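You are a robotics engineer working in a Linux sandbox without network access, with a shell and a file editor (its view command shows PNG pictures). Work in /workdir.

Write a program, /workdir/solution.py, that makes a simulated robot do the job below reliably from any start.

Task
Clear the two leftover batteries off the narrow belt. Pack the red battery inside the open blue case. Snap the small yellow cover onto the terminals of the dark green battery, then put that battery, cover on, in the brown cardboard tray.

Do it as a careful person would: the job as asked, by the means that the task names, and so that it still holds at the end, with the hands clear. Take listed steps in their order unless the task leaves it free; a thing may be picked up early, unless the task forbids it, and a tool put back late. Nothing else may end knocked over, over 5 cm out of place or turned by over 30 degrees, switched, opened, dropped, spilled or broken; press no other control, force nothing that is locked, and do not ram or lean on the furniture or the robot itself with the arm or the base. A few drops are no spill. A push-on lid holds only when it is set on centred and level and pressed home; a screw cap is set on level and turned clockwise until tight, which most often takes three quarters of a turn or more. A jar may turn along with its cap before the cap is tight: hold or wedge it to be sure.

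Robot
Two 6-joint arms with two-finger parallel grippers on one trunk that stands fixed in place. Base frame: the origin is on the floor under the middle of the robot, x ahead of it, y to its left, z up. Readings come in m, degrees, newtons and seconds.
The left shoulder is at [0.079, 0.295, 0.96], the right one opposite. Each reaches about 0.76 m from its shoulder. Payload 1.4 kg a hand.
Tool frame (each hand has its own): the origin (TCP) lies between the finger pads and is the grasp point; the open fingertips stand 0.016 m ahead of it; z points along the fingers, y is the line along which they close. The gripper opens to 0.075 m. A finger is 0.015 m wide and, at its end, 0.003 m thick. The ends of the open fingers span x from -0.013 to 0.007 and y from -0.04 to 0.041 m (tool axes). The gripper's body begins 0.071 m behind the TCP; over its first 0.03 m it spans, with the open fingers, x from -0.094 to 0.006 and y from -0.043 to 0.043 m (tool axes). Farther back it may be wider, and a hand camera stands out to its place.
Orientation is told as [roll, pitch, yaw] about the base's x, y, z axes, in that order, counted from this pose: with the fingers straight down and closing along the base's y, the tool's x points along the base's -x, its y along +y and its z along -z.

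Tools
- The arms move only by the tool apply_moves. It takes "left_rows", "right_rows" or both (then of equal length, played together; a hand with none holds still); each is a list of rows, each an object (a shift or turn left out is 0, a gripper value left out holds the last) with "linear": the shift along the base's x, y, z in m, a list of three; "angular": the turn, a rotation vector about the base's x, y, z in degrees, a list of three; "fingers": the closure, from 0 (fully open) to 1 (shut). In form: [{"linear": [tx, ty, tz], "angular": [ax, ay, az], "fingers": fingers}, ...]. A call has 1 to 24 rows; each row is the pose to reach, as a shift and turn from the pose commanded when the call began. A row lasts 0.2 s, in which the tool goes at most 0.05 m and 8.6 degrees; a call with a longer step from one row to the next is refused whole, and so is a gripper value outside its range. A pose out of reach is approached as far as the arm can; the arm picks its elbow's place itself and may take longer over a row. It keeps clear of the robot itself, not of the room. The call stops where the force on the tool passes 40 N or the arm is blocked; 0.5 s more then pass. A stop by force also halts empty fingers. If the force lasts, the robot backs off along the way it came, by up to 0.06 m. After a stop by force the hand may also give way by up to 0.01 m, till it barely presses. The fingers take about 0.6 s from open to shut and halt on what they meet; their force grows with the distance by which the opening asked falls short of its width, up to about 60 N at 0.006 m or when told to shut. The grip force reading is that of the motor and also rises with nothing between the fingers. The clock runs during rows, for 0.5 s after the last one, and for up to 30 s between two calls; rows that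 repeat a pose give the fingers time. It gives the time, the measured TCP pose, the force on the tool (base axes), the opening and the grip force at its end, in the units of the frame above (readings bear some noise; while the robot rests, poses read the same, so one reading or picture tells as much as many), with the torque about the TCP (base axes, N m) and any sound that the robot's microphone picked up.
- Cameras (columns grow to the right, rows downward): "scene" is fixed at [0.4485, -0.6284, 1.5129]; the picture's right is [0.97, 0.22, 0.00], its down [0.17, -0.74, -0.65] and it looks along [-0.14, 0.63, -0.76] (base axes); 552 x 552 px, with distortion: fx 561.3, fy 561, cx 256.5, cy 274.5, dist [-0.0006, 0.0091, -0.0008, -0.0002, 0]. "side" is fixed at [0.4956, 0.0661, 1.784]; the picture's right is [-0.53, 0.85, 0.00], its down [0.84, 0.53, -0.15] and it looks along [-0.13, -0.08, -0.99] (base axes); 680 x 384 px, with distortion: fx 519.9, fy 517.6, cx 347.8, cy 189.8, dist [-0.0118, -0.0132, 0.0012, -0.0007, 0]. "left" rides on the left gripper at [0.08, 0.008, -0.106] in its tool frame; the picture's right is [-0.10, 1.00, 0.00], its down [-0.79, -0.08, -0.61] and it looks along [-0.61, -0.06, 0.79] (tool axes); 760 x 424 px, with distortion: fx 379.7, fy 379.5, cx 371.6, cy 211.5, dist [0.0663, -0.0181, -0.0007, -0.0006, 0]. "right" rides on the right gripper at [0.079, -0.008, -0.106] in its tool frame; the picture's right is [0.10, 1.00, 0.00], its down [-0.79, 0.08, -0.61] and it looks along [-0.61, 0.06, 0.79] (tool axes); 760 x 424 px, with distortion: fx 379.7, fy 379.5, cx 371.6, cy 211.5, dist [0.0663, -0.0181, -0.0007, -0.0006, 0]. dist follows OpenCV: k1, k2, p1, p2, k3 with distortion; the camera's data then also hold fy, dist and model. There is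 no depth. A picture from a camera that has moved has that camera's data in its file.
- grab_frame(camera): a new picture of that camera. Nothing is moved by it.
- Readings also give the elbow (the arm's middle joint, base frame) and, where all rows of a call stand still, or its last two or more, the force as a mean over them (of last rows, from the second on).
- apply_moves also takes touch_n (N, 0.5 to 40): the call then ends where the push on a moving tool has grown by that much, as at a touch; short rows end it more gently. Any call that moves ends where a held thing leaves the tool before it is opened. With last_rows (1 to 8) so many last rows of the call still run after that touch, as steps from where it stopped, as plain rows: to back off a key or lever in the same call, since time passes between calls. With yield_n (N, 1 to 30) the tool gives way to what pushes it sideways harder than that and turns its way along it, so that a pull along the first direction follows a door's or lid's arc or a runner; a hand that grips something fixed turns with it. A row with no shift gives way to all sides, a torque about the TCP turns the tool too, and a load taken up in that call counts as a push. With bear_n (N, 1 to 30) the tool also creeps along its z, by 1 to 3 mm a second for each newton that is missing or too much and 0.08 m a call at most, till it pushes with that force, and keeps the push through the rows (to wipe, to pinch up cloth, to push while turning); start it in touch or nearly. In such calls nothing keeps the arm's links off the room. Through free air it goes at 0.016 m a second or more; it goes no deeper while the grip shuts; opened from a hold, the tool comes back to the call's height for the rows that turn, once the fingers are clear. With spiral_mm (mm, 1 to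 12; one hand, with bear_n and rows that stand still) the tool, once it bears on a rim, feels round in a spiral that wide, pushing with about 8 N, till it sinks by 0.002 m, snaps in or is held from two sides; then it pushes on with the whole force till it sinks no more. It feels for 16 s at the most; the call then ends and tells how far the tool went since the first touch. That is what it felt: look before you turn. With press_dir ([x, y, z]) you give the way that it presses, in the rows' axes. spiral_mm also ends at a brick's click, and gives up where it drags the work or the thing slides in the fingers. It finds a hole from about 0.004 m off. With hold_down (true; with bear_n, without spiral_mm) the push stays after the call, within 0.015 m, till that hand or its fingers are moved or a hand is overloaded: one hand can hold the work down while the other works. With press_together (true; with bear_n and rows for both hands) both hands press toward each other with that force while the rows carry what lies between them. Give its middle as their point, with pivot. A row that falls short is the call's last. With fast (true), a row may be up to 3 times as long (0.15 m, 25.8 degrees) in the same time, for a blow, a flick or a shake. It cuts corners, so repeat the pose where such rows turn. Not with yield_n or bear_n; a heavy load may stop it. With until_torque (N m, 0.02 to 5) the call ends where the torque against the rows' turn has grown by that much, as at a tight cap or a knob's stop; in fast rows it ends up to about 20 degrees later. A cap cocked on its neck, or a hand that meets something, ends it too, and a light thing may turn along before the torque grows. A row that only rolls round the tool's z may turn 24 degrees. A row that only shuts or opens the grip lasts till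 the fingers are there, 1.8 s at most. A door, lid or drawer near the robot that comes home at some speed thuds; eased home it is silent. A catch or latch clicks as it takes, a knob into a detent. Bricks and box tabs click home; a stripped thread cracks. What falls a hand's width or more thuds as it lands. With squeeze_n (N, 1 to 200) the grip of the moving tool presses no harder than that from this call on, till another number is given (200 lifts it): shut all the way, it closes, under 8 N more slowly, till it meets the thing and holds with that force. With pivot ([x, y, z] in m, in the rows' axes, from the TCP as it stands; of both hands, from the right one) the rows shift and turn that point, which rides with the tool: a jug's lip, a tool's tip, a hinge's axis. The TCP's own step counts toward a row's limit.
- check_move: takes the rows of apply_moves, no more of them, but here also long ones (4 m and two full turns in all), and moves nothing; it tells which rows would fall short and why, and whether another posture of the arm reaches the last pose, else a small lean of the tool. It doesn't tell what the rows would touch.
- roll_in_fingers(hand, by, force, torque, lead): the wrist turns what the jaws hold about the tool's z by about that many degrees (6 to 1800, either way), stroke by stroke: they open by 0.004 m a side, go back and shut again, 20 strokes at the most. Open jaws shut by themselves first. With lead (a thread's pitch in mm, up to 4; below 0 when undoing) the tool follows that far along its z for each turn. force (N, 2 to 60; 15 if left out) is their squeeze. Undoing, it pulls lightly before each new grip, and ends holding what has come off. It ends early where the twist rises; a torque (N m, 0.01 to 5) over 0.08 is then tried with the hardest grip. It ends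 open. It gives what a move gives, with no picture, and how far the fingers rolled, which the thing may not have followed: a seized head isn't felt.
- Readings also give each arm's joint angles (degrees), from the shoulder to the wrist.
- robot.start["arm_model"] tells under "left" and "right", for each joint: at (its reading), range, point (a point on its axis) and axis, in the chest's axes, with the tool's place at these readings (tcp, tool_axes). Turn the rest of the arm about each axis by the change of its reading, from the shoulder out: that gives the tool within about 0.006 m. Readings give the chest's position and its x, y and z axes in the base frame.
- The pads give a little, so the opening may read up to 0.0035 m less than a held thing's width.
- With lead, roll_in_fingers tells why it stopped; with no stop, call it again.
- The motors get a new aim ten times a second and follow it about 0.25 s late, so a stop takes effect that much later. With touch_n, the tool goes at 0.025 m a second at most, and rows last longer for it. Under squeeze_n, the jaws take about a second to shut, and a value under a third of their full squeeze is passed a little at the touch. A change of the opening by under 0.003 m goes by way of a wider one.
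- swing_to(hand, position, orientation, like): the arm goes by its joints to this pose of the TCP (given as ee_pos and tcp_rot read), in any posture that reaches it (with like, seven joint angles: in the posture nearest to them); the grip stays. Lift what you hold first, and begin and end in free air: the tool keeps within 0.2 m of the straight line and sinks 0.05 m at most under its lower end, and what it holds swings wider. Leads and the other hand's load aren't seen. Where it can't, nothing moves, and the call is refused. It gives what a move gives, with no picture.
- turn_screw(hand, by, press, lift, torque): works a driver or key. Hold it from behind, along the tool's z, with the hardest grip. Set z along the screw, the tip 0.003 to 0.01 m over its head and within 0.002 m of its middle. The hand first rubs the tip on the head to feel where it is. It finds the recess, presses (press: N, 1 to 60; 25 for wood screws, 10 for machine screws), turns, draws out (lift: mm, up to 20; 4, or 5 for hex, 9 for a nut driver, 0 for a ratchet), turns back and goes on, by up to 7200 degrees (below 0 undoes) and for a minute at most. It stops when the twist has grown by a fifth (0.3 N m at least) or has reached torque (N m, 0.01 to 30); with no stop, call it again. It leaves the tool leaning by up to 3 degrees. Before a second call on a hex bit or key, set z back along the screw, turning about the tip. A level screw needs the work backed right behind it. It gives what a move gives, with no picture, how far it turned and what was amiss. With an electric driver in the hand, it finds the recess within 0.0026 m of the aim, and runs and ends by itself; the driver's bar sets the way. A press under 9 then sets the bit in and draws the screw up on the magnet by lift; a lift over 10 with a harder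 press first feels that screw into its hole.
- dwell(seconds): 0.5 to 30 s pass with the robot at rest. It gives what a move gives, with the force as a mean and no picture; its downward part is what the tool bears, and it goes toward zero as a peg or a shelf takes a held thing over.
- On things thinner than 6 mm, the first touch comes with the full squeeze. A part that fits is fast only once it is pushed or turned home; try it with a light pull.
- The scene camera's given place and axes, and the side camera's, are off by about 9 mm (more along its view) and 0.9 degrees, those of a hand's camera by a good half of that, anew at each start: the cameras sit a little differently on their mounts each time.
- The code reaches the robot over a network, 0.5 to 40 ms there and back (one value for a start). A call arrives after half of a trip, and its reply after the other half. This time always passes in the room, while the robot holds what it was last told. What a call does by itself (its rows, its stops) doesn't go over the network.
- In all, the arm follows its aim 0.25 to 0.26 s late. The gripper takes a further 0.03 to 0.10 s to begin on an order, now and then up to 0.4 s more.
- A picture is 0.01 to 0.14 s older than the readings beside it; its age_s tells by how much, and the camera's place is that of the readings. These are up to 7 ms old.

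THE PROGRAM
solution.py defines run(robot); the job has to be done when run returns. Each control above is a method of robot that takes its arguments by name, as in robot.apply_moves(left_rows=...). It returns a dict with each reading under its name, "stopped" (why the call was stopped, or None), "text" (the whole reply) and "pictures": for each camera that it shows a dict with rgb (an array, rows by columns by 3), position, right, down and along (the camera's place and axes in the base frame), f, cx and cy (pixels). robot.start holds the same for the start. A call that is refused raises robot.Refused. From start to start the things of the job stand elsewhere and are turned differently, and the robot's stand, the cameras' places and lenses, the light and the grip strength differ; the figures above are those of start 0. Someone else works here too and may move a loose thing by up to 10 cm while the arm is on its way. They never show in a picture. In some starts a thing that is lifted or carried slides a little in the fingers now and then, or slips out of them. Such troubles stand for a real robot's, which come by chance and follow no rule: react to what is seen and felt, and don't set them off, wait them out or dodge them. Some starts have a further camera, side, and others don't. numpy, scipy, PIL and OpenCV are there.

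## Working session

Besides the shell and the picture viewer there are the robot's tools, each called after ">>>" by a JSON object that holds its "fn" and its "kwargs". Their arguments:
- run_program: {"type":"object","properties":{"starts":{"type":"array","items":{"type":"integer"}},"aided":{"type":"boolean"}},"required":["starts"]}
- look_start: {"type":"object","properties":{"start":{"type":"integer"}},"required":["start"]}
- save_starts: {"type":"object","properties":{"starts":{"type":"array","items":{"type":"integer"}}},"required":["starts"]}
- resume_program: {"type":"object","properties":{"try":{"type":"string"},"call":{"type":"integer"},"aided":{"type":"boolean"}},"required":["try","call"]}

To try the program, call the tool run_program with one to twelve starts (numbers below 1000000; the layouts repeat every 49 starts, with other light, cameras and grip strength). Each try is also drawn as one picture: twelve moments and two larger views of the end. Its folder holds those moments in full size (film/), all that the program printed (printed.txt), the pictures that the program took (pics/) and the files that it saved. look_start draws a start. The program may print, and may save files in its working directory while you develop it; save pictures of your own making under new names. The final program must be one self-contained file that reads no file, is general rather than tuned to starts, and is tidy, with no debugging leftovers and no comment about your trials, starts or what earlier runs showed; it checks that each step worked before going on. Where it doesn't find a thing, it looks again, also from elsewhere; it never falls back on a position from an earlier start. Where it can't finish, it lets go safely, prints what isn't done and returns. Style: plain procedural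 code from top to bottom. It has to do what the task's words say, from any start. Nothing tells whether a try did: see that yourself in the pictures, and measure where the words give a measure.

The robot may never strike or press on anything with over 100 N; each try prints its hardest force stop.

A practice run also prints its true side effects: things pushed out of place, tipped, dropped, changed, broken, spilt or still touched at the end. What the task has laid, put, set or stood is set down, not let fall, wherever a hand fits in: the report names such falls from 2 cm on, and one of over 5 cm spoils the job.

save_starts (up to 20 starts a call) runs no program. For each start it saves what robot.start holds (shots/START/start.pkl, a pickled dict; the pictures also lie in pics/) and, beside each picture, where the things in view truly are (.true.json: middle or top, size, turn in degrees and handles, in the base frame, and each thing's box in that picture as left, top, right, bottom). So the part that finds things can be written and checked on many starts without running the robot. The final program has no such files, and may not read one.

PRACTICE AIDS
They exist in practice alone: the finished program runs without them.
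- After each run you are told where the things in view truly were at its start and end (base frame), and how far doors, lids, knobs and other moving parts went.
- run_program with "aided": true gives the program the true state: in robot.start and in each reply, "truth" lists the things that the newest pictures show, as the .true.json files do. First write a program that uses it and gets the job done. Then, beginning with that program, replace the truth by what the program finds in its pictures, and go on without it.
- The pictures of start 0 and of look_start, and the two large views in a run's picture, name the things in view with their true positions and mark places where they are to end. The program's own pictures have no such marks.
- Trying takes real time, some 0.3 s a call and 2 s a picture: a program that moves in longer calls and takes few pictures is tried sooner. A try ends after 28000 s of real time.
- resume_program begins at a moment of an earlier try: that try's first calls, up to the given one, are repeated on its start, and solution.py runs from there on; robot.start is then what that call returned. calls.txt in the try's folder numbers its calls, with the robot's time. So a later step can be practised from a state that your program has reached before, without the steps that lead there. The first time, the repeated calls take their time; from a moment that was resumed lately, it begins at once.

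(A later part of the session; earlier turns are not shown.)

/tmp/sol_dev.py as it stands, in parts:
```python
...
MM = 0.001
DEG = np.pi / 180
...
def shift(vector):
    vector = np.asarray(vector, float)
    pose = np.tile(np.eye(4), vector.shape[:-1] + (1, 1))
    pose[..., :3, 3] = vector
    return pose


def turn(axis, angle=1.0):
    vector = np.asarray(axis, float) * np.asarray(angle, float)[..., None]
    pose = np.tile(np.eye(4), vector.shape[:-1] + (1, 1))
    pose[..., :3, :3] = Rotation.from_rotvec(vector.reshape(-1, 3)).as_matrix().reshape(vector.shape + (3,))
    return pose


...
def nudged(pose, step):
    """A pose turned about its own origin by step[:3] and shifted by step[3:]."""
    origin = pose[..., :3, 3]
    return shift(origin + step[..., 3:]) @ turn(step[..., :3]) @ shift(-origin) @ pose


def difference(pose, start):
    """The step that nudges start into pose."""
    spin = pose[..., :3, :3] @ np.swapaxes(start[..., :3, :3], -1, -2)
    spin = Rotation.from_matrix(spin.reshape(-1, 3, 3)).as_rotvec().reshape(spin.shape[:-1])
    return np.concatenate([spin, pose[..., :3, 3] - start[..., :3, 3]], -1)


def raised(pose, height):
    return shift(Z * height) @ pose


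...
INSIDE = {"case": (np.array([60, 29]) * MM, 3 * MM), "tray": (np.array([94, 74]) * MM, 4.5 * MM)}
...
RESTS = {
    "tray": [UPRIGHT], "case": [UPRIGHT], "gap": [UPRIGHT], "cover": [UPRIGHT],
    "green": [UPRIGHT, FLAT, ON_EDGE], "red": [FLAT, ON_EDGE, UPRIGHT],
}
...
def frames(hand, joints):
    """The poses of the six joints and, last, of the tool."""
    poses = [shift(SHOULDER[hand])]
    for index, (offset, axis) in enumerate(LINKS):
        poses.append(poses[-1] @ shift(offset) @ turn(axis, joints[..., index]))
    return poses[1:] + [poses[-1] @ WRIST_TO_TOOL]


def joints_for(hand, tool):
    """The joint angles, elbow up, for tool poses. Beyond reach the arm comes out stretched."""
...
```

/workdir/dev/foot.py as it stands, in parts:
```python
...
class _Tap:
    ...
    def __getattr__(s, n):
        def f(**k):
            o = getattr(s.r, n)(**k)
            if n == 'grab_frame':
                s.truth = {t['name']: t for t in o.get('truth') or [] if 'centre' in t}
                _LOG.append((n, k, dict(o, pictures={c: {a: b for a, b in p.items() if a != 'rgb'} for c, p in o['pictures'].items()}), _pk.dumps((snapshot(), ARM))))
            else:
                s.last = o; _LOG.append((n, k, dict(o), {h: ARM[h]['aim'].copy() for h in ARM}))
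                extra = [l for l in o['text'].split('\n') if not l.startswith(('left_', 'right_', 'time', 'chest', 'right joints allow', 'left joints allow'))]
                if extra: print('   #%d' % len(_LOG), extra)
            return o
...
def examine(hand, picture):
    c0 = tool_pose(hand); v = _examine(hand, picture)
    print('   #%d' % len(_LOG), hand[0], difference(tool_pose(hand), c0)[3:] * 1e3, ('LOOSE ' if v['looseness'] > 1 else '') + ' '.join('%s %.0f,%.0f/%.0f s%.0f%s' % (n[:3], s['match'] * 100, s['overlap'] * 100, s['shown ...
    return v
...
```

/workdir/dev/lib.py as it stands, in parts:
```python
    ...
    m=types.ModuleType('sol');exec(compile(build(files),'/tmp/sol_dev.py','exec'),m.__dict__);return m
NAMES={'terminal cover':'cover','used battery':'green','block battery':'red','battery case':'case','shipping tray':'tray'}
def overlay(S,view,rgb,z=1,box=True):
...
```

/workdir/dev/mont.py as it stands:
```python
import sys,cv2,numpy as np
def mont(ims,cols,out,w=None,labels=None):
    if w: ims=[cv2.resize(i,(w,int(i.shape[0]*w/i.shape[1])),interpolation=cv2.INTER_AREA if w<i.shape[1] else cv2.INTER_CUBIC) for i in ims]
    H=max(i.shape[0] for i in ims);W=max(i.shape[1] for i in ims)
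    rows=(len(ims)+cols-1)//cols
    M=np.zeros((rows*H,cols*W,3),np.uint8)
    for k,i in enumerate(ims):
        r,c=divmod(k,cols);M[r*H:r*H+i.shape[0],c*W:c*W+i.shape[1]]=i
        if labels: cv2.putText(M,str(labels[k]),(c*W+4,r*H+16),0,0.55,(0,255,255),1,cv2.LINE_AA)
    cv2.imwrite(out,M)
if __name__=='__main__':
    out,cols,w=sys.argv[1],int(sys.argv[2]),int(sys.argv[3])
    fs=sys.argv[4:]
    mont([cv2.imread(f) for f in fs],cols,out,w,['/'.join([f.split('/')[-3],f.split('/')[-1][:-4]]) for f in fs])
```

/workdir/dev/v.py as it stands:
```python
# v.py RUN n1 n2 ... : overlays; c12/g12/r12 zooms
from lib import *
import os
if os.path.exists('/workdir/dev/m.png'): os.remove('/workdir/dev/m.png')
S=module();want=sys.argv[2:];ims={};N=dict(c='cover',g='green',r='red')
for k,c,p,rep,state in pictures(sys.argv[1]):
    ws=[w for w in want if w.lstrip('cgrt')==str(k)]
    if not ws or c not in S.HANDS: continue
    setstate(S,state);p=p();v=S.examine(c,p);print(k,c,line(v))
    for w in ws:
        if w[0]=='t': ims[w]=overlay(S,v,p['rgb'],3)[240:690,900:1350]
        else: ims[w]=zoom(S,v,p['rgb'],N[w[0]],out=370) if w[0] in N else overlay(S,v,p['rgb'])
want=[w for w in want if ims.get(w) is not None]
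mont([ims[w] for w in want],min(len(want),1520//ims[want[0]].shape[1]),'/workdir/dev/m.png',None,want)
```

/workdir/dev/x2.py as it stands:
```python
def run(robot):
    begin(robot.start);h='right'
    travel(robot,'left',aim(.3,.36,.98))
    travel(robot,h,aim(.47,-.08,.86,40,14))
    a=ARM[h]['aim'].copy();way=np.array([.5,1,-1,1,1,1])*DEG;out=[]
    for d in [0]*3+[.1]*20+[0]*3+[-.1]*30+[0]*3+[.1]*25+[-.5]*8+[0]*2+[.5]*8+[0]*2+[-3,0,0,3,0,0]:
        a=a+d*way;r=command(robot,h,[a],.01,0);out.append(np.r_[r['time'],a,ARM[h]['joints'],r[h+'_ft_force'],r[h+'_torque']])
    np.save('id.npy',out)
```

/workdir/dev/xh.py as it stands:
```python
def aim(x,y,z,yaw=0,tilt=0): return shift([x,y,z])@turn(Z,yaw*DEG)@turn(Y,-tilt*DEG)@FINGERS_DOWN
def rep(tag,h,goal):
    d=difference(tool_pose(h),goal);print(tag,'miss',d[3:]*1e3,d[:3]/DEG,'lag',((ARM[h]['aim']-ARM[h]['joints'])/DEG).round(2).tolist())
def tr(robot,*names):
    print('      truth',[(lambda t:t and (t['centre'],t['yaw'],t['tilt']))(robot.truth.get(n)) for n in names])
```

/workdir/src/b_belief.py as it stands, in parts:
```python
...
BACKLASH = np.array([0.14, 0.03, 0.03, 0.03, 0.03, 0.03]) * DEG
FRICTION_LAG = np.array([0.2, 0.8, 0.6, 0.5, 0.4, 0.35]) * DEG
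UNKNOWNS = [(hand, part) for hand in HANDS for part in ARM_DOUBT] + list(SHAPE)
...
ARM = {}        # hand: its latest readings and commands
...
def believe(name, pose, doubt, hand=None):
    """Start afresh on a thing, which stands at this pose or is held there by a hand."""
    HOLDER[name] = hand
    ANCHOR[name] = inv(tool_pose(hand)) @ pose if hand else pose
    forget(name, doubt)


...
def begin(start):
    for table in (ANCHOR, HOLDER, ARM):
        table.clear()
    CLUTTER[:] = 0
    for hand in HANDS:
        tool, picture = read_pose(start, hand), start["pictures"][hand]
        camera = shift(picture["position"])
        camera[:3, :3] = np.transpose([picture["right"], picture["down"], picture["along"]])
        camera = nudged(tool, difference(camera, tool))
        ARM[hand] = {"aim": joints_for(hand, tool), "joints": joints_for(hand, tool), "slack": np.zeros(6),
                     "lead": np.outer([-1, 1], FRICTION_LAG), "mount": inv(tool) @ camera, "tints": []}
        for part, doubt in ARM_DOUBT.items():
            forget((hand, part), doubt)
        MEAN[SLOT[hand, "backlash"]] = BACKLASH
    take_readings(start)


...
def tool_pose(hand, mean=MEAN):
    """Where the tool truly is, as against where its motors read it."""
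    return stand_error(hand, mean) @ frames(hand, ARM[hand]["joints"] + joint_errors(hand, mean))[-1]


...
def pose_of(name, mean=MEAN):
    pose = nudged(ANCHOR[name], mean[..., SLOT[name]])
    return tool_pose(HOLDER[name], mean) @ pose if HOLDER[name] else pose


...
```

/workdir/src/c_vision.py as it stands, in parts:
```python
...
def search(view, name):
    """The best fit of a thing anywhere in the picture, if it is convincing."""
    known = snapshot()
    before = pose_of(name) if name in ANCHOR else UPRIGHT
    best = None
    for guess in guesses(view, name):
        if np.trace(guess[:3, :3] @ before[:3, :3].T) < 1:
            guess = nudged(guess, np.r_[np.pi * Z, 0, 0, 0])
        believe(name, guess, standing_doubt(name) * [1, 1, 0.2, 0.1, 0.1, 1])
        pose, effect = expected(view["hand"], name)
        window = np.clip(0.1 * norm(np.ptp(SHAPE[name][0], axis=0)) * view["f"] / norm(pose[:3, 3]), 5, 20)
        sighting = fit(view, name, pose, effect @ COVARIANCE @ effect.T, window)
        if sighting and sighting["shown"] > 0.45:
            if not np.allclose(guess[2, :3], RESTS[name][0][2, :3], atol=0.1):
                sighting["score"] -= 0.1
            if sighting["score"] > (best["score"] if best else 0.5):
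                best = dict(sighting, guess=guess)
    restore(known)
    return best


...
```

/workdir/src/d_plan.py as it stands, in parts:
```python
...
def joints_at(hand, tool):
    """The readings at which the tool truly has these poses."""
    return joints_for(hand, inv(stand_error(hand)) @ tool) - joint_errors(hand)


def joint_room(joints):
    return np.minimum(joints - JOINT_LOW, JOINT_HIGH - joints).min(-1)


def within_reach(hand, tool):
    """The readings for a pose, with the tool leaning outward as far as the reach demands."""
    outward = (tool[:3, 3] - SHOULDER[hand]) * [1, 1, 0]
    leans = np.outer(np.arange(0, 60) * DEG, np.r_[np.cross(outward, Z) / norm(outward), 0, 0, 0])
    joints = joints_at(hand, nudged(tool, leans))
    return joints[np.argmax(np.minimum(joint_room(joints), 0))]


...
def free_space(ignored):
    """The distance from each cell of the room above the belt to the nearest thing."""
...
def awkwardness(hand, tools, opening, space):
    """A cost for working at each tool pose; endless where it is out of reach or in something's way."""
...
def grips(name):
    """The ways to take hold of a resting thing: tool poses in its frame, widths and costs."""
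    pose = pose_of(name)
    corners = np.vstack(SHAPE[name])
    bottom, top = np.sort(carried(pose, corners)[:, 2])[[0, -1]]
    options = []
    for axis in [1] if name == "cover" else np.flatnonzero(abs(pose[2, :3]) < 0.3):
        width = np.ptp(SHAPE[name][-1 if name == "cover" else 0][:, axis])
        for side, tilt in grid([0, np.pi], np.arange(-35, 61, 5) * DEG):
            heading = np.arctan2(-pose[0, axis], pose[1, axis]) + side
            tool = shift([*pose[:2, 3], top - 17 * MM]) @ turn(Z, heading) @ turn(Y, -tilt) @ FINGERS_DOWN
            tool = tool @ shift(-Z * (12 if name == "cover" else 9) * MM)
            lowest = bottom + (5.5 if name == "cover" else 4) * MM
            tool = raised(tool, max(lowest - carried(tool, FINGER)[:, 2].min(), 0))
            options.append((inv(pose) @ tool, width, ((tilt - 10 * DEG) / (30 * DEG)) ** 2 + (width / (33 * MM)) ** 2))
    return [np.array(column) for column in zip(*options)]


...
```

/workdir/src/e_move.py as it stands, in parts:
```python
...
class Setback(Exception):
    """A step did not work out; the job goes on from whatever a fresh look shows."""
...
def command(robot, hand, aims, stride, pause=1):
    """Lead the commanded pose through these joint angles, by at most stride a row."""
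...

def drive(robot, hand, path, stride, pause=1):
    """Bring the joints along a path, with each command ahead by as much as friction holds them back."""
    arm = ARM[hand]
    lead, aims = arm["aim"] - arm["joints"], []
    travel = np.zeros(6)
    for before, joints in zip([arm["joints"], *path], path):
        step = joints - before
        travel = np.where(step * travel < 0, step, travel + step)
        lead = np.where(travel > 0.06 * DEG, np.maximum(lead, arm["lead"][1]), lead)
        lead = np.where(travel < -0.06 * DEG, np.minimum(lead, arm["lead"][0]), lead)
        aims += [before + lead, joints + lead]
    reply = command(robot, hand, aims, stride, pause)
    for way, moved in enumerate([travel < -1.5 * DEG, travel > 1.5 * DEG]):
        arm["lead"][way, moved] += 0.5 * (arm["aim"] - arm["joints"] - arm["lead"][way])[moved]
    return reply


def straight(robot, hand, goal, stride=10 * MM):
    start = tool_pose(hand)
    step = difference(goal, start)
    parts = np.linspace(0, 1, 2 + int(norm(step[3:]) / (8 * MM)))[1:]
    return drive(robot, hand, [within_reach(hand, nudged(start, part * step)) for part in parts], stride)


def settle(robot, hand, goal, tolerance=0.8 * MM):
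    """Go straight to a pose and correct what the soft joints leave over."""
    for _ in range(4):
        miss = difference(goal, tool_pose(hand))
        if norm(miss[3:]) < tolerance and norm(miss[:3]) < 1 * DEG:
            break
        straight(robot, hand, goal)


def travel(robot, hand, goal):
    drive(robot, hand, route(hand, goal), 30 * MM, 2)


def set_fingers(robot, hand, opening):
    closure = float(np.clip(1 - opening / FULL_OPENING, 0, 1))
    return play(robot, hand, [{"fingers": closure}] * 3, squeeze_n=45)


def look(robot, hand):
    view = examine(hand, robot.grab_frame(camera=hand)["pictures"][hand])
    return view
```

View /workdir/dev/m.png

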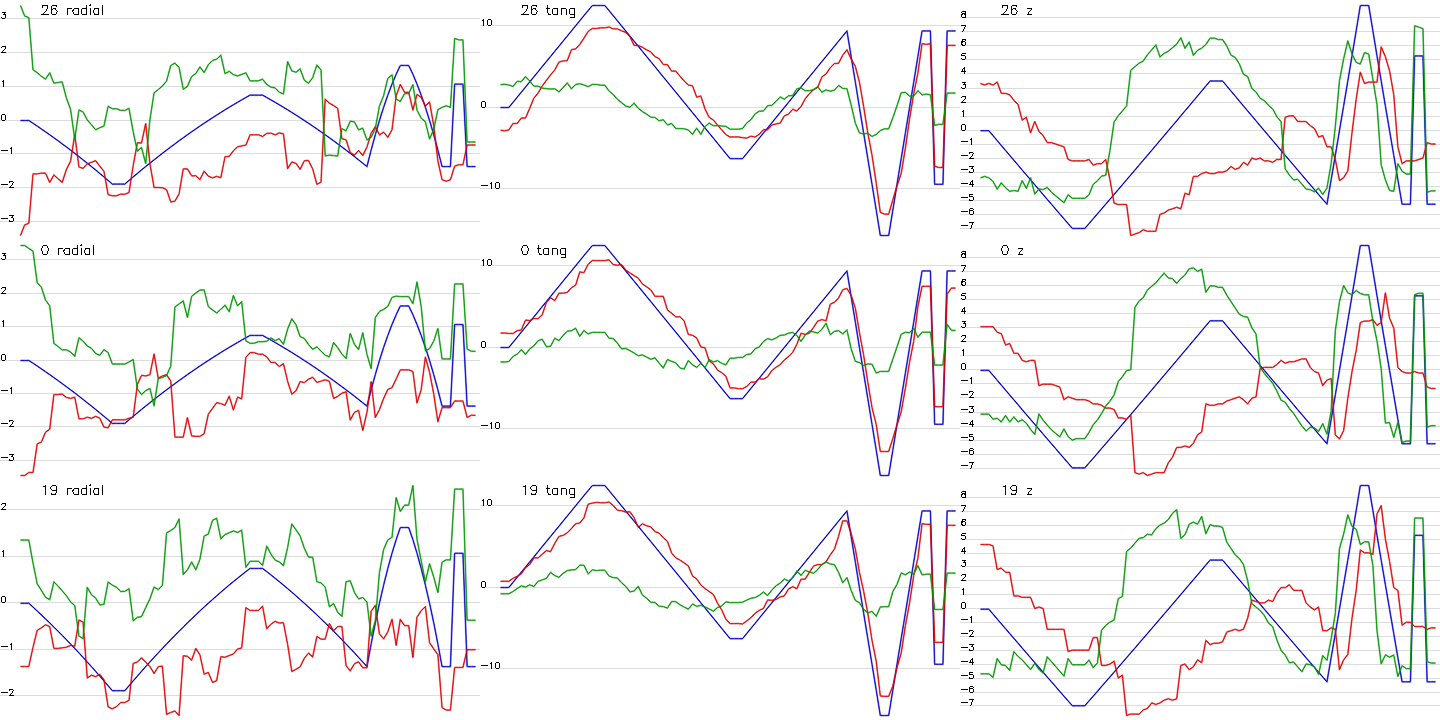

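```bash
cd /workdir/src && python3 - <<'EOF'
s=open('c_vision.py').read()
s=s.replace('''        if sighting and sighting["shown"] > 0.45:
            if not np.allclose(guess[2, :3], RESTS[name][0][2, :3], atol=0.1):
                sighting["score"] -= 0.1
''','''        usual = np.allclose(guess[2, :3], RESTS[name][0][2, :3], atol=0.1)
        elsewhere = norm(guess[:2, 3] - before[:2, 3]) > 30 * MM
        if sighting and sighting["shown"] > (0.45 if usual and (elsewhere or name in INSIDE) else 0.75):
            sighting["score"] -= 0 if usual else 0.1
''')
open('c_vision.py','w').write(s)
s=open('e_move.py').read()
a=s.index('def drive');b=s.index('def travel')
s=s[:a]+'''def drive(robot, hand, path, stride, pause=1):
    """Bring the joints along a path, commanding them ahead by as much as friction holds them back."""
    arm = ARM[hand]
    if joint_room(np.array(path)).min() < -1.5 * DEG:
        raise Setback(f"the {hand} arm cannot reach that far")
    path = np.vstack([arm["joints"], path])
    lead, aims = arm["aim"] - arm["joints"], []
    for joints, step in zip(path[1:], np.diff(path, axis=0)):
        share = 1 - np.exp(-abs(step) / (2 * FRICTION_LAG))
        lead = lead + share * (np.sign(step) * FRICTION_LAG - lead)
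        aims.append(joints + lead)
    return command(robot, hand, aims, stride, pause)


def straight(robot, hand, goal, stride=10 * MM):
    start = tool_pose(hand)
    step = difference(goal, start)
    parts = np.linspace(0, 1, 2 + int(norm(step[3:]) / (4 * MM)))[1:]
    return drive(robot, hand, [within_reach(hand, nudged(start, part * step)) for part in parts], stride)


def nudge(robot, hand, step, stride=4 * MM):
    """Move the commanded pose by a small step."""
    aim = nudged(frames(hand, ARM[hand]["aim"])[-1], step)
    return command(robot, hand, [joints_for(hand, aim)], stride)


def lower_to(robot, hand, goal, tolerance):
    """Come down to a pose in shrinking steps, correcting sideways what the soft joints leave over."""
    for _ in range(7):
        miss = difference(goal, tool_pose(hand))
        if norm(miss[3:5]) < tolerance and -1.2 * tolerance < miss[5] < 2 * tolerance:
            break
        if miss[5] < -12 * MM:
            straight(robot, hand, raised(goal, 6 * MM))
        else:
            nudge(robot, hand, miss * [0.5, 0.5, 0.5, 1, 1, 0.8])


'''+s[b:]
open('e_move.py','w').write(s)
s=open('b_belief.py').read()
s=s.replace('''                     "lead": np.outer([-1, 1], FRICTION_LAG), "mount"''','''                     "mount"''').replace("[0.2, 0.8, 0.6, 0.5, 0.4, 0.35]","[0.2, 0.85, 0.45, 0.35, 0.35, 0.35]")
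open('b_belief.py','w').write(s)
s=open('d_plan.py').read()
s=s.replace('''tool = tool @ shift(-Z * (12 if name == "cover" else 9) * MM)''','''tool = tool @ shift(np.array([-3, 0, -13] if name == "cover" else [0, 0, -9]) * MM)''')
open('d_plan.py','w').write(s)
EOF
cd ../dev; cat > x1.py <<'EOF'
def run(robot):
    begin(robot.start);h='right'
    for hand in ('right','left'): examine(hand,robot.start['pictures'][hand])
    travel(robot,'left',aim(.3,.36,.98))
    for g in (aim(.38,-.1,.92,20,5),aim(.42,-.03,.89,60,20)):
        travel(robot,h,g);rep('travel',h,g);look(robot,h)
    G,W,C=grips('cover');space=free_space(['cover'])
    seat=pose_of('green')@turn(Z,np.array([0,np.pi]))@shift(Z*27.4*MM)
    c=(awkwardness(h,pose_of('cover')@G,.02,space)+C)[:,None]+awkwardness(h,seat[None]@G[:,None],.01,free_space(['cover','green']))
    i,j=np.unravel_index(c.argmin(),c.shape);print('plan',c.min(),i,j,joints_at(h,pose_of('cover')@G[i])/DEG,joints_at(h,seat[j]@G[i])/DEG)
    set_fingers(robot,h,.024)
    g=raised(pose_of('cover')@G[i],.04);travel(robot,h,g);rep('hover',h,g);look(robot,h)
    for z,tol in((.01,2e-3),(0,.7e-3)):
        g=raised(pose_of('cover')@G[i],z);lower_to(robot,h,g,tol);rep('down',h,g)
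        look(robot,h);rep('seen',h,raised(pose_of('cover')@G[i],z))
    set_fingers(robot,h,0);print('opening',ARM[h]['opening'],robot.last[h+'_grasp_force']);rep('shut',h,g)
    believe('cover',pose_of('cover'),np.array([1*DEG,1*DEG,2*DEG,1*MM,1*MM,.7*MM]),h)
    def held(): d=difference(inv(pose_of('cover'))@tool_pose(h),G[i]);print('   grip',d[3:]*1e3,d[:3]/DEG)
    held();look(robot,h);held();tr(robot,'terminal cover')
    g=raised(tool_pose(h),.03);straight(robot,h,g);rep('up',h,g);look(robot,h);held()
    def goal(z): return pose_of('green')@turn(Z,j*np.pi)@shift(Z*(27.4*MM+z))@inv(pose_of('cover'))@tool_pose(h)
    def rel():
        d=difference(inv(pose_of('green')@turn(Z,j*np.pi))@pose_of('cover'),shift(Z*27.4*MM));print('   rel',d[3:]*1e3,d[:3]/DEG,'F',robot.last[h+'_ft_force'],'lag',difference(frames(h,ARM[h]['aim'])[-1],frames(h,ARM[h]['joints'])[-1])[3:]*1e3)
    travel(robot,h,goal(.04));look(robot,h);held();rel();tr(robot,'terminal cover','used battery')
    for z in(.02,.008):
        lower_to(robot,h,goal(z),1.5*MM);rel();look(robot,h);held();rel();tr(robot,'terminal cover','used battery')
    lower_to(robot,h,goal(.005),.5*MM);rel()
    for k in range(10):
        nudge(robot,h,np.r_[0,0,0,0,0,-.003]);rel()
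        if k%3==1: look(robot,h);rel();tr(robot,'terminal cover','used battery')
    straight(robot,h,goal(.03),.004);look(robot,h);tr(robot,'terminal cover','used battery')
EOF
python3 mk.py xh.py x1.py foot.py
```

```text
882 lines
```

>>> {"fn": "run_program", "kwargs": {"starts": [26,14], "aided": true}}

```text
start 26: the program ran to its end; ended at 59 s after 55 calls; force stops 0; side effects: used battery/cap is still touched; picture: runs/009_start26/film.png
truly, at the start (base frame, m): block battery middle [0.531, -0.025, 0.744], turned -12.0 degrees; blue battery case top [0.502, 0.207, 0.738], turned -101.0 degrees; used battery middle [0.435, -0.032, 0.759], turned 46.0 degrees; shipping tray top [0.533, -0.336, 0.739], turned 85.0 degrees; terminal cover middle [0.47, -0.15, 0.741], turned -90.0 degrees; battery case middle [0.502, 0.207, 0.748], turned -101.0 degrees; shipping tray middle [0.533, -0.336, 0.77], turned 85.0 degrees
truly, at the end (base frame, m): block battery middle [0.531, -0.025, 0.744], turned -12.0 degrees; blue battery case top [0.502, 0.207, 0.738], turned -101.0 degrees; used battery middle [0.435, -0.032, 0.759], turned 46.0 degrees; shipping tray top [0.533, -0.336, 0.739], turned 85.0 degrees; terminal cover middle [0.43, -0.035, 0.801], turned -135.0 degrees; battery case middle [0.502, 0.207, 0.748], turned -101.0 degrees; shipping tray middle [0.533, -0.336, 0.77], turned 85.0 degrees; tape measure middle [0.766, 0.05, 0.768], turned -90.0 degrees; infeed start button middle [0.385, -0.068, 0.4], slid to -0.0 (shut 0.0, open 0.003); infeed mode selector middle [0.38, -0.013, 0.395], turned to -35.0 degrees (shut -35.0, open 35.0); infeed emergency stop middle [0.374, -0.121, 0.403], slid to 0.0 (shut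 0.0, open 0.006)
truly, parts that move: infeed emergency stop slides from 0 (shut) to 6 (open) mm: 0 at the start, 0 to 0 on the way, 0 at the end; infeed start button slides from 0 (shut) to 3 (open) mm: -0 at the start, -0 to -0 on the way, -0 at the end; infeed main switch turns from 0 (shut) to 90 (open) degrees: 90 at the start, 90 to 90 on the way, 90 at the end; infeed mode selector turns from -35 (shut) to 35 (open) degrees: -35 at the start, -35 to -35 on the way, -35 at the end
.  -1.1]
   rel [-0.6  1.4 21.5] [ 0.1  0.4 -0.1] F [-3.3, -1.6, 0.9] lag [-0.6 -1.7 -6. ]
      truth [([0.436, -0.032, 0.808], -135.0, 8), ([0.435, -0.032, 0.759], 46.0, 0)]
   rel [0.7 0.7 6.5] [ 0.1 -0.2 -0.1] F [1.9, 1.9, -0.2] lag [-0.9 -0.4 -1.6]
   #33 r [-0.2 -0.2 -0. ] cov 70,93/47 s0 cas 72,85/29 s1 gap 100,100/28 s0 gre 91,96/61 s4 red 92,93/100 s0
   grip [ 2.7  0.6 -3.2] [-1.2 -2.2 -0.9]
   rel [1.  0.9 6.4] [ 0.1 -0.1 -0.4] F [1.9, 1.9, -0.2] lag [-0.9 -0.4 -1.6]
      truth [([0.434, -0.033, 0.793], -135.0, 8), ([0.435, -0.032, 0.759], 46.0, 0)]
   rel [-0.4  0.1  4.1] [-0.1 -0.1 -0.1] F [-5.0, -3.3, -0.5] lag [-1.9  0.4 -3.1]
   rel [-0.3 -0.2  3.1] [-0.1 -0.2 -0. ] F [-4.1, -3.1, 1.0] lag [-1.6  0.3 -5.1]
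   rel [-0.8 -0.1  2.1] [-0. -0. -0.] F [-2.7, -3.2, 0.9] lag [-2.4  0.2 -6.9]
   #43 r [ 0.3 -0.4  0.3] cov 68,93/49 s1 cas 78,76/27 s0 gap 96,100/29 s0 gre 91,96/59 s4 red 90,93/100 s0
   rel [-0.8  0.6  2.3] [-0.   0.2 -0.2] F [-2.7, -3.2, 0.9] lag [-2.4  0.2 -6.9]
      truth [([0.435, -0.031, 0.788], -135.0, 8), ([0.435, -0.032, 0.759], 46.0, 1)]
   rel [-1.2  0.5  1.2] [-0.   0.1 -0.2] F [-1.3, 0.5, 2.6] lag [-2.5 -0.3 -8.9]
   rel [-1.8  0.5  0.3] [ 0.   0.4 -0.2] F [-0.9, -0.7, 3.4] lag [ -2.8  -0.8 -10.9]
   rel [-2.3  0.6  0.1] [ 0.   0.5 -0.2] F [3.3, 1.3, 4.3] lag [ -3.4  -0.7 -13.7]
   #47 r [-0.1  0.1  0.1] cov 64,93/49 s0 cas 79,86/28 s0 gap 92,100/29 s0 gre 85,95/57 s2 red 93,94/100 s0
   rel [-2.1  0.6  0.3] [-0.1  0.6 -0.2] F [3.3, 1.3, 4.3] lag [ -3.4  -0.7 -13.7]
      truth [([0.437, -0.03, 0.786], -135.0, 8), ([0.435, -0.032, 0.759], 46.0, 1)]
   rel [-2.3  0.5  0.1] [-0.   0.7 -0.2] F [3.0, 1.5, 5.8] lag [ -3.4  -1.  -16.5]
   rel [-2.3  0.5 -0.2] [-0.   0.8 -0.2] F [3.0, 2.3, 7.2] lag [ -3.4  -1.  -19.3]
   rel [-2.3  0.5 -0.5] [-0.   0.8 -0.2] F [4.0, 2.2, 8.4] lag [ -3.3  -1.1 -22. ]
   #51 r [0.1 0.3 0.4] cov 75,93/49 s0 cas 75,85/28 s-0 gap 96,100/28 s1 gre 91,95/58 s1 red 92,93/100 s0
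   rel [-2.5  0.3 -0. ] [-0.1  0.9 -0.1] F [4.0, 2.2, 8.4] lag [ -3.3  -1.1 -22. ]
      truth [([0.437, -0.03, 0.786], -135.0, 7), ([0.435, -0.032, 0.759], 46.0, 0)]
   rel [-2.6  0.1 -0.1] [-0.1  0.9 -0.1] F [2.9, 1.9, 9.4] lag [ -3.2  -1.4 -24.9]
   rel [-2.5  0.1 -0.2] [-0.1  0.9 -0.1] F [1.4, 1.8, 9.2] lag [ -3.1  -1.4 -27.8]
   #55 r [-0.9  0.3 -0.4] cov 79,93/48 s0 gap 100,100/28 s1 gre 100,96/65 s2 red 91,94/100 s0
      truth [([0.43, -0.035, 0.801], -135.0, 8), ([0.435, -0.032, 0.759], 46.0, 0)]
calls 55 pics 14 cpu 6

start 14: the program ran to its end; ended at 60 s after 55 calls; force stops 0; side effects: used battery/cap is still touched; picture: runs/009_start14/film.png
truly, at the start (base frame, m): block battery middle [0.494, 0.052, 0.744], turned 25.0 degrees; blue battery case top [0.5, 0.262, 0.738], turned 34.0 degrees; used battery middle [0.452, -0.055, 0.759], turned 2.0 degrees; shipping tray top [0.495, -0.336, 0.74], turned -106.0 degrees; terminal cover middle [0.47, -0.1, 0.741], turned -90.0 degrees; shipping tray middle [0.495, -0.336, 0.771], turned -106.0 degrees; battery case middle [0.5, 0.262, 0.748], turned 34.0 degrees
truly, at the end (base frame, m): block battery middle [0.494, 0.052, 0.744], turned 25.0 degrees; blue battery case top [0.5, 0.262, 0.738], turned 34.0 degrees; used battery middle [0.452, -0.055, 0.759], turned 2.0 degrees; shipping tray top [0.495, -0.336, 0.74], turned -106.0 degrees; terminal cover middle [0.452, -0.056, 0.807], turned -177.0 degrees; tape measure middle [0.7, 0.051, 0.768], turned -90.0 degrees; shipping tray middle [0.495, -0.336, 0.771], turned -106.0 degrees; battery case middle [0.5, 0.262, 0.748], turned 34.0 degrees; infeed emergency stop middle [0.374, -0.071, 0.403], slid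 to 0.0 (shut 0.0, open 0.006); infeed start button middle [0.385, -0.018, 0.4], slid to -0.0 (shut 0.0, open 0.003); infeed mode selector middle [0.38, 0.037, 0.395], turned to -35.0 degrees (shut -35.0, open 35.0)
truly, parts that move: infeed emergency stop slides from 0 (shut) to 6 (open) mm: 0 at the start, 0 to 0 on the way, 0 at the end; infeed start button slides from 0 (shut) to 3 (open) mm: -0 at the start, -0 to -0 on the way, -0 at the end; infeed main switch turns from 0 (shut) to 90 (open) degrees: 90 at the start, 90 to 90 on the way, 90 at the end; infeed mode selector turns from -35 (shut) to 35 (open) degrees: -35 at the start, -35 to -35 on the way, -35 at the end
-0.5  0.1] cov 58,79/63 s1 gap 100,100/66 s0 gre 99,97/100 s2 red 99,92/100 s0
   grip [ 1.  -0.2 -1.5] [ 0.1 -2.3 -1.3]
   rel [-0.9  0.4 21.5] [-0.4  0.6 -0.1] F [-0.7, -1.4, 1.9] lag [-1.  -1.5 -6.5]
      truth [([0.457, -0.055, 0.805], -177.0, 2), ([0.452, -0.055, 0.759], 2.0, 0)]
   rel [-0.5 -0.3  7.3] [ 0.2 -0.2 -0.2] F [0.0, -0.7, 2.1] lag [ 1.5  1.  -2.5]
   #33 r [-0.5 -0.5 -0.2] gap 100,100/64 s0 gre 99,94/91 s5 red 97,92/100 s0
   grip [ 1.  -0.2 -1.5] [ 0.1 -2.3 -1.3]
   rel [-0.3  0.6  7.1] [ 0.2 -0.3 -0.2] F [0.0, -0.7, 2.1] lag [ 1.5  1.  -2.5]
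      truth [([0.456, -0.055, 0.791], -177.0, 3), ([0.452, -0.055, 0.759], 2.0, 0)]
   rel [-1.1 -0.   4.4] [-0.2  0.5 -0.1] F [4.1, 2.4, -0.8] lag [-9.1 -4.5 -2. ]
   rel [-0.8  0.1  4.2] [-0.1  0.5 -0.1] F [3.9, 1.6, 0.7] lag [-8.9 -4.3 -4.8]
   rel [-0.9  0.1  4. ] [-0.1  0.5 -0.1] F [3.2, 2.5, 2.0] lag [-9.  -4.4 -7.5]
   #43 r [-0.4  0.   0.4] gap 98,100/68 s1 gre 97,95/89 s3 red 97,92/100 s0
   rel [-1.3  0.1  4.4] [-0.2  0.6 -0. ] F [3.2, 2.5, 2.0] lag [-9.  -4.4 -7.5]
      truth [([0.457, -0.055, 0.788], -177.0, 2), ([0.452, -0.055, 0.759], 2.0, 0)]
   rel [-1.6 -0.2  4.1] [-0.2  0.7 -0. ] F [2.7, 1.7, 3.4] lag [ -9.4  -4.7 -10.1]
   rel [-2.1 -0.7  4. ] [-0.3  0.9 -0.1] F [2.2, 1.8, 4.2] lag [ -9.8  -5.2 -13. ]
   rel [-2.8 -0.9  3.8] [-0.4  1.1 -0. ] F [2.1, 1.9, 4.0] lag [-10.5  -5.4 -15.8]
   #47 r [-0.2 -0.   0.4] cov 52,87/63 s1 gap 100,100/68 s1 gre 99,98/84 s3 red 97,93/100 s0
   rel [-3.  -0.8  4.2] [-0.3  1.  -0.1] F [2.1, 1.9, 4.0] lag [-10.5  -5.4 -15.8]
      truth [([0.459, -0.054, 0.788], -177.0, 3), ([0.452, -0.055, 0.759], 2.0, 0)]
   rel [-3.9 -2.   4.3] [-0.5  1.3 -0.1] F [1.5, 1.3, 5.4] lag [-11.3  -6.5 -18.8]
   rel [-5.2 -1.9  4. ] [-0.7  1.7 -0.1] F [0.7, 0.8, 7.2] lag [-12.5  -6.6 -21.6]
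   rel [-6.1 -2.9  3.6] [-0.7  2.1 -0.2] F [-0.3, -0.6, 7.7] lag [-13.3  -7.5 -24. ]
   #51 r [ 0.3 -0.4  0.1] gap 100,100/68 s1 gre 95,98/95 s8 red 97,93/100 s0
   rel [-6.5 -2.2  3.8] [-0.6  2.1 -0.1] F [-0.3, -0.6, 7.7] lag [-13.3  -7.5 -24. ]
      truth [([0.462, -0.052, 0.788], -177.0, 5), ([0.452, -0.055, 0.759], 2.0, 0)]
   rel [-10.5  -1.9   1.9] [-0.7  2.9 -0.3] F [-1.8, -2.0, 7.8] lag [-17.1  -7.5 -24.8]
   rel [-11.2  -2.3   1.9] [-0.7  3.2 -0.4] F [-2.0, -0.8, 8.5] lag [-17.7  -7.9 -27.8]
   #55 r [-0.7  1.  -0.5] gap 100,100/68 s0 gre 99,96/100 s0 red 98,93/100 s0
      truth [([0.452, -0.056, 0.807], -177.0, 8), ([0.452, -0.055, 0.759], 2.0, 0)]
calls 55 pics 14 cpu 6
```

```bash
cd /workdir/dev; for s in 26 14; do grep -A12 -m1 '^seen' ../runs/009_start$s/printed.txt | tail -10 | cut -c1-150;grep -A4 -m1 '^up' ../runs/009_start$s/printed.txt | cut -c1-150; done; python3 v.py 26 c18 c19 c20 c21 c22 c23 c24 c25 g33 g51 >/dev/null; cp m.png m1.png; python3 v.py 14 c18 c19 c20 c21 c22 c23 c24 c25 g33 g47 > /dev/null; python3 -c "
import cv2
from mont import mont
mont([cv2.imread('m1.png'),cv2.imread('m.png')],1,'m.png',1300)"
```

```text
seen miss [-2.1 -1.3 -2.5] [-0.5  0.5 -0.4] lag [0.13, -0.6, 0.06, -0.21, 0.24, -0.26]
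opening 0.013 36.3
shut miss [-1.3 -1.5 -2.1] [-0.2  0.7 -0.3] lag [0.14, -0.65, 0.28, -0.48, 0.2, -0.28]
   grip [ 1.2 -2.2 -2.1] [-0.7 -0.5 -0.4]
   #21 r [ 0.3 -0.1  0.1] cov 81,94/46 s17 gap 100,100/39 s0 red 100,93/43 s0
   grip [ 2.1  0.5 -3.6] [-0.9 -2.2 -0.8]
      truth [([0.467, -0.15, 0.743], -90.0, 7)]
up miss [-0.2  0.  -1.7] [-0.1  0.3  0. ] lag [0.14, -1.23, 0.12, 0.01, 0.16, -0.33]
   #23 r [0.2 0.1 0.1] cov 96,92/47 s6 gap 100,100/47 s0 red 94,96/58 s0
   grip [ 2.6  0.5 -3.3] [-0.9 -2.  -1.1]
up miss [-0.2  0.  -1.7] [-0.1  0.3  0. ] lag [0.14, -1.23, 0.12, 0.01, 0.16, -0.33]
   #23 r [0.2 0.1 0.1] cov 96,92/47 s6 gap 100,100/47 s0 red 94,96/58 s0
   grip [ 2.6  0.5 -3.3] [-0.9 -2.  -1.1]
   #25 r [-0.4 -2.3 -0.6] cov 89,91/47 s2 cas 84,93/35 s1 gap 100,100/33 s0 gre 97,94/100 s4 red 94,92/100 s0
   grip [ 2.8  0.6 -3.2] [-1.3 -1.9 -1.2]
seen miss [-3.2 -0.8 -0.8] [-0.9  0.1  0.1] lag [-0.18, 0.62, 0.29, 0.06, 1.29, -0.35]
opening 0.0122 39.3
shut miss [-3.4 -1.8 -0.3] [-0.3  0.3 -0. ] lag [-0.1, 0.62, 0.37, -0.11, 0.94, -0.22]
   grip [ 0.5 -3.7 -0.3] [-0.4 -0.6 -0. ]
   #22 r [-0.4 -0.4 -0. ] cov 97,90/61 s19 cas 86,81/46 s1 gap 98,100/58 s0 gre 100,89/45 s1
   grip [ 1.2 -0.1 -1.4] [-0.6 -2.1 -1.1]
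      truth [([0.466, -0.096, 0.741], -89.0, 1)]
up miss [-2.5 -0.3 -2.5] [-0.1  0.9  0.1] lag [-0.09, -1.14, 0.09, -0.41, 0.68, -0.29]
   #24 r [ 0.1 -0.1 -0.3] gap 98,100/61 s0 gre 97,85/50 s1 red 100,86/45 s1
   grip [ 1.2 -0.1 -1.4] [-0.6 -2.1 -1.1]
up miss [-2.5 -0.3 -2.5] [-0.1  0.9  0.1] lag [-0.09, -1.14, 0.09, -0.41, 0.68, -0.29]
   #24 r [ 0.1 -0.1 -0.3] gap 98,100/61 s0 gre 97,85/50 s1 red 100,86/45 s1
   grip [ 1.2 -0.1 -1.4] [-0.6 -2.1 -1.1]
   #26 r [-0.3  0.7  0.5] cov 58,79/63 s1 gap 100,100/69 s0 gre 100,96/100 s3 red 98,92/100 s0
   grip [ 1.1 -0.2 -1.5] [-0.2 -2.2 -1.2]
```

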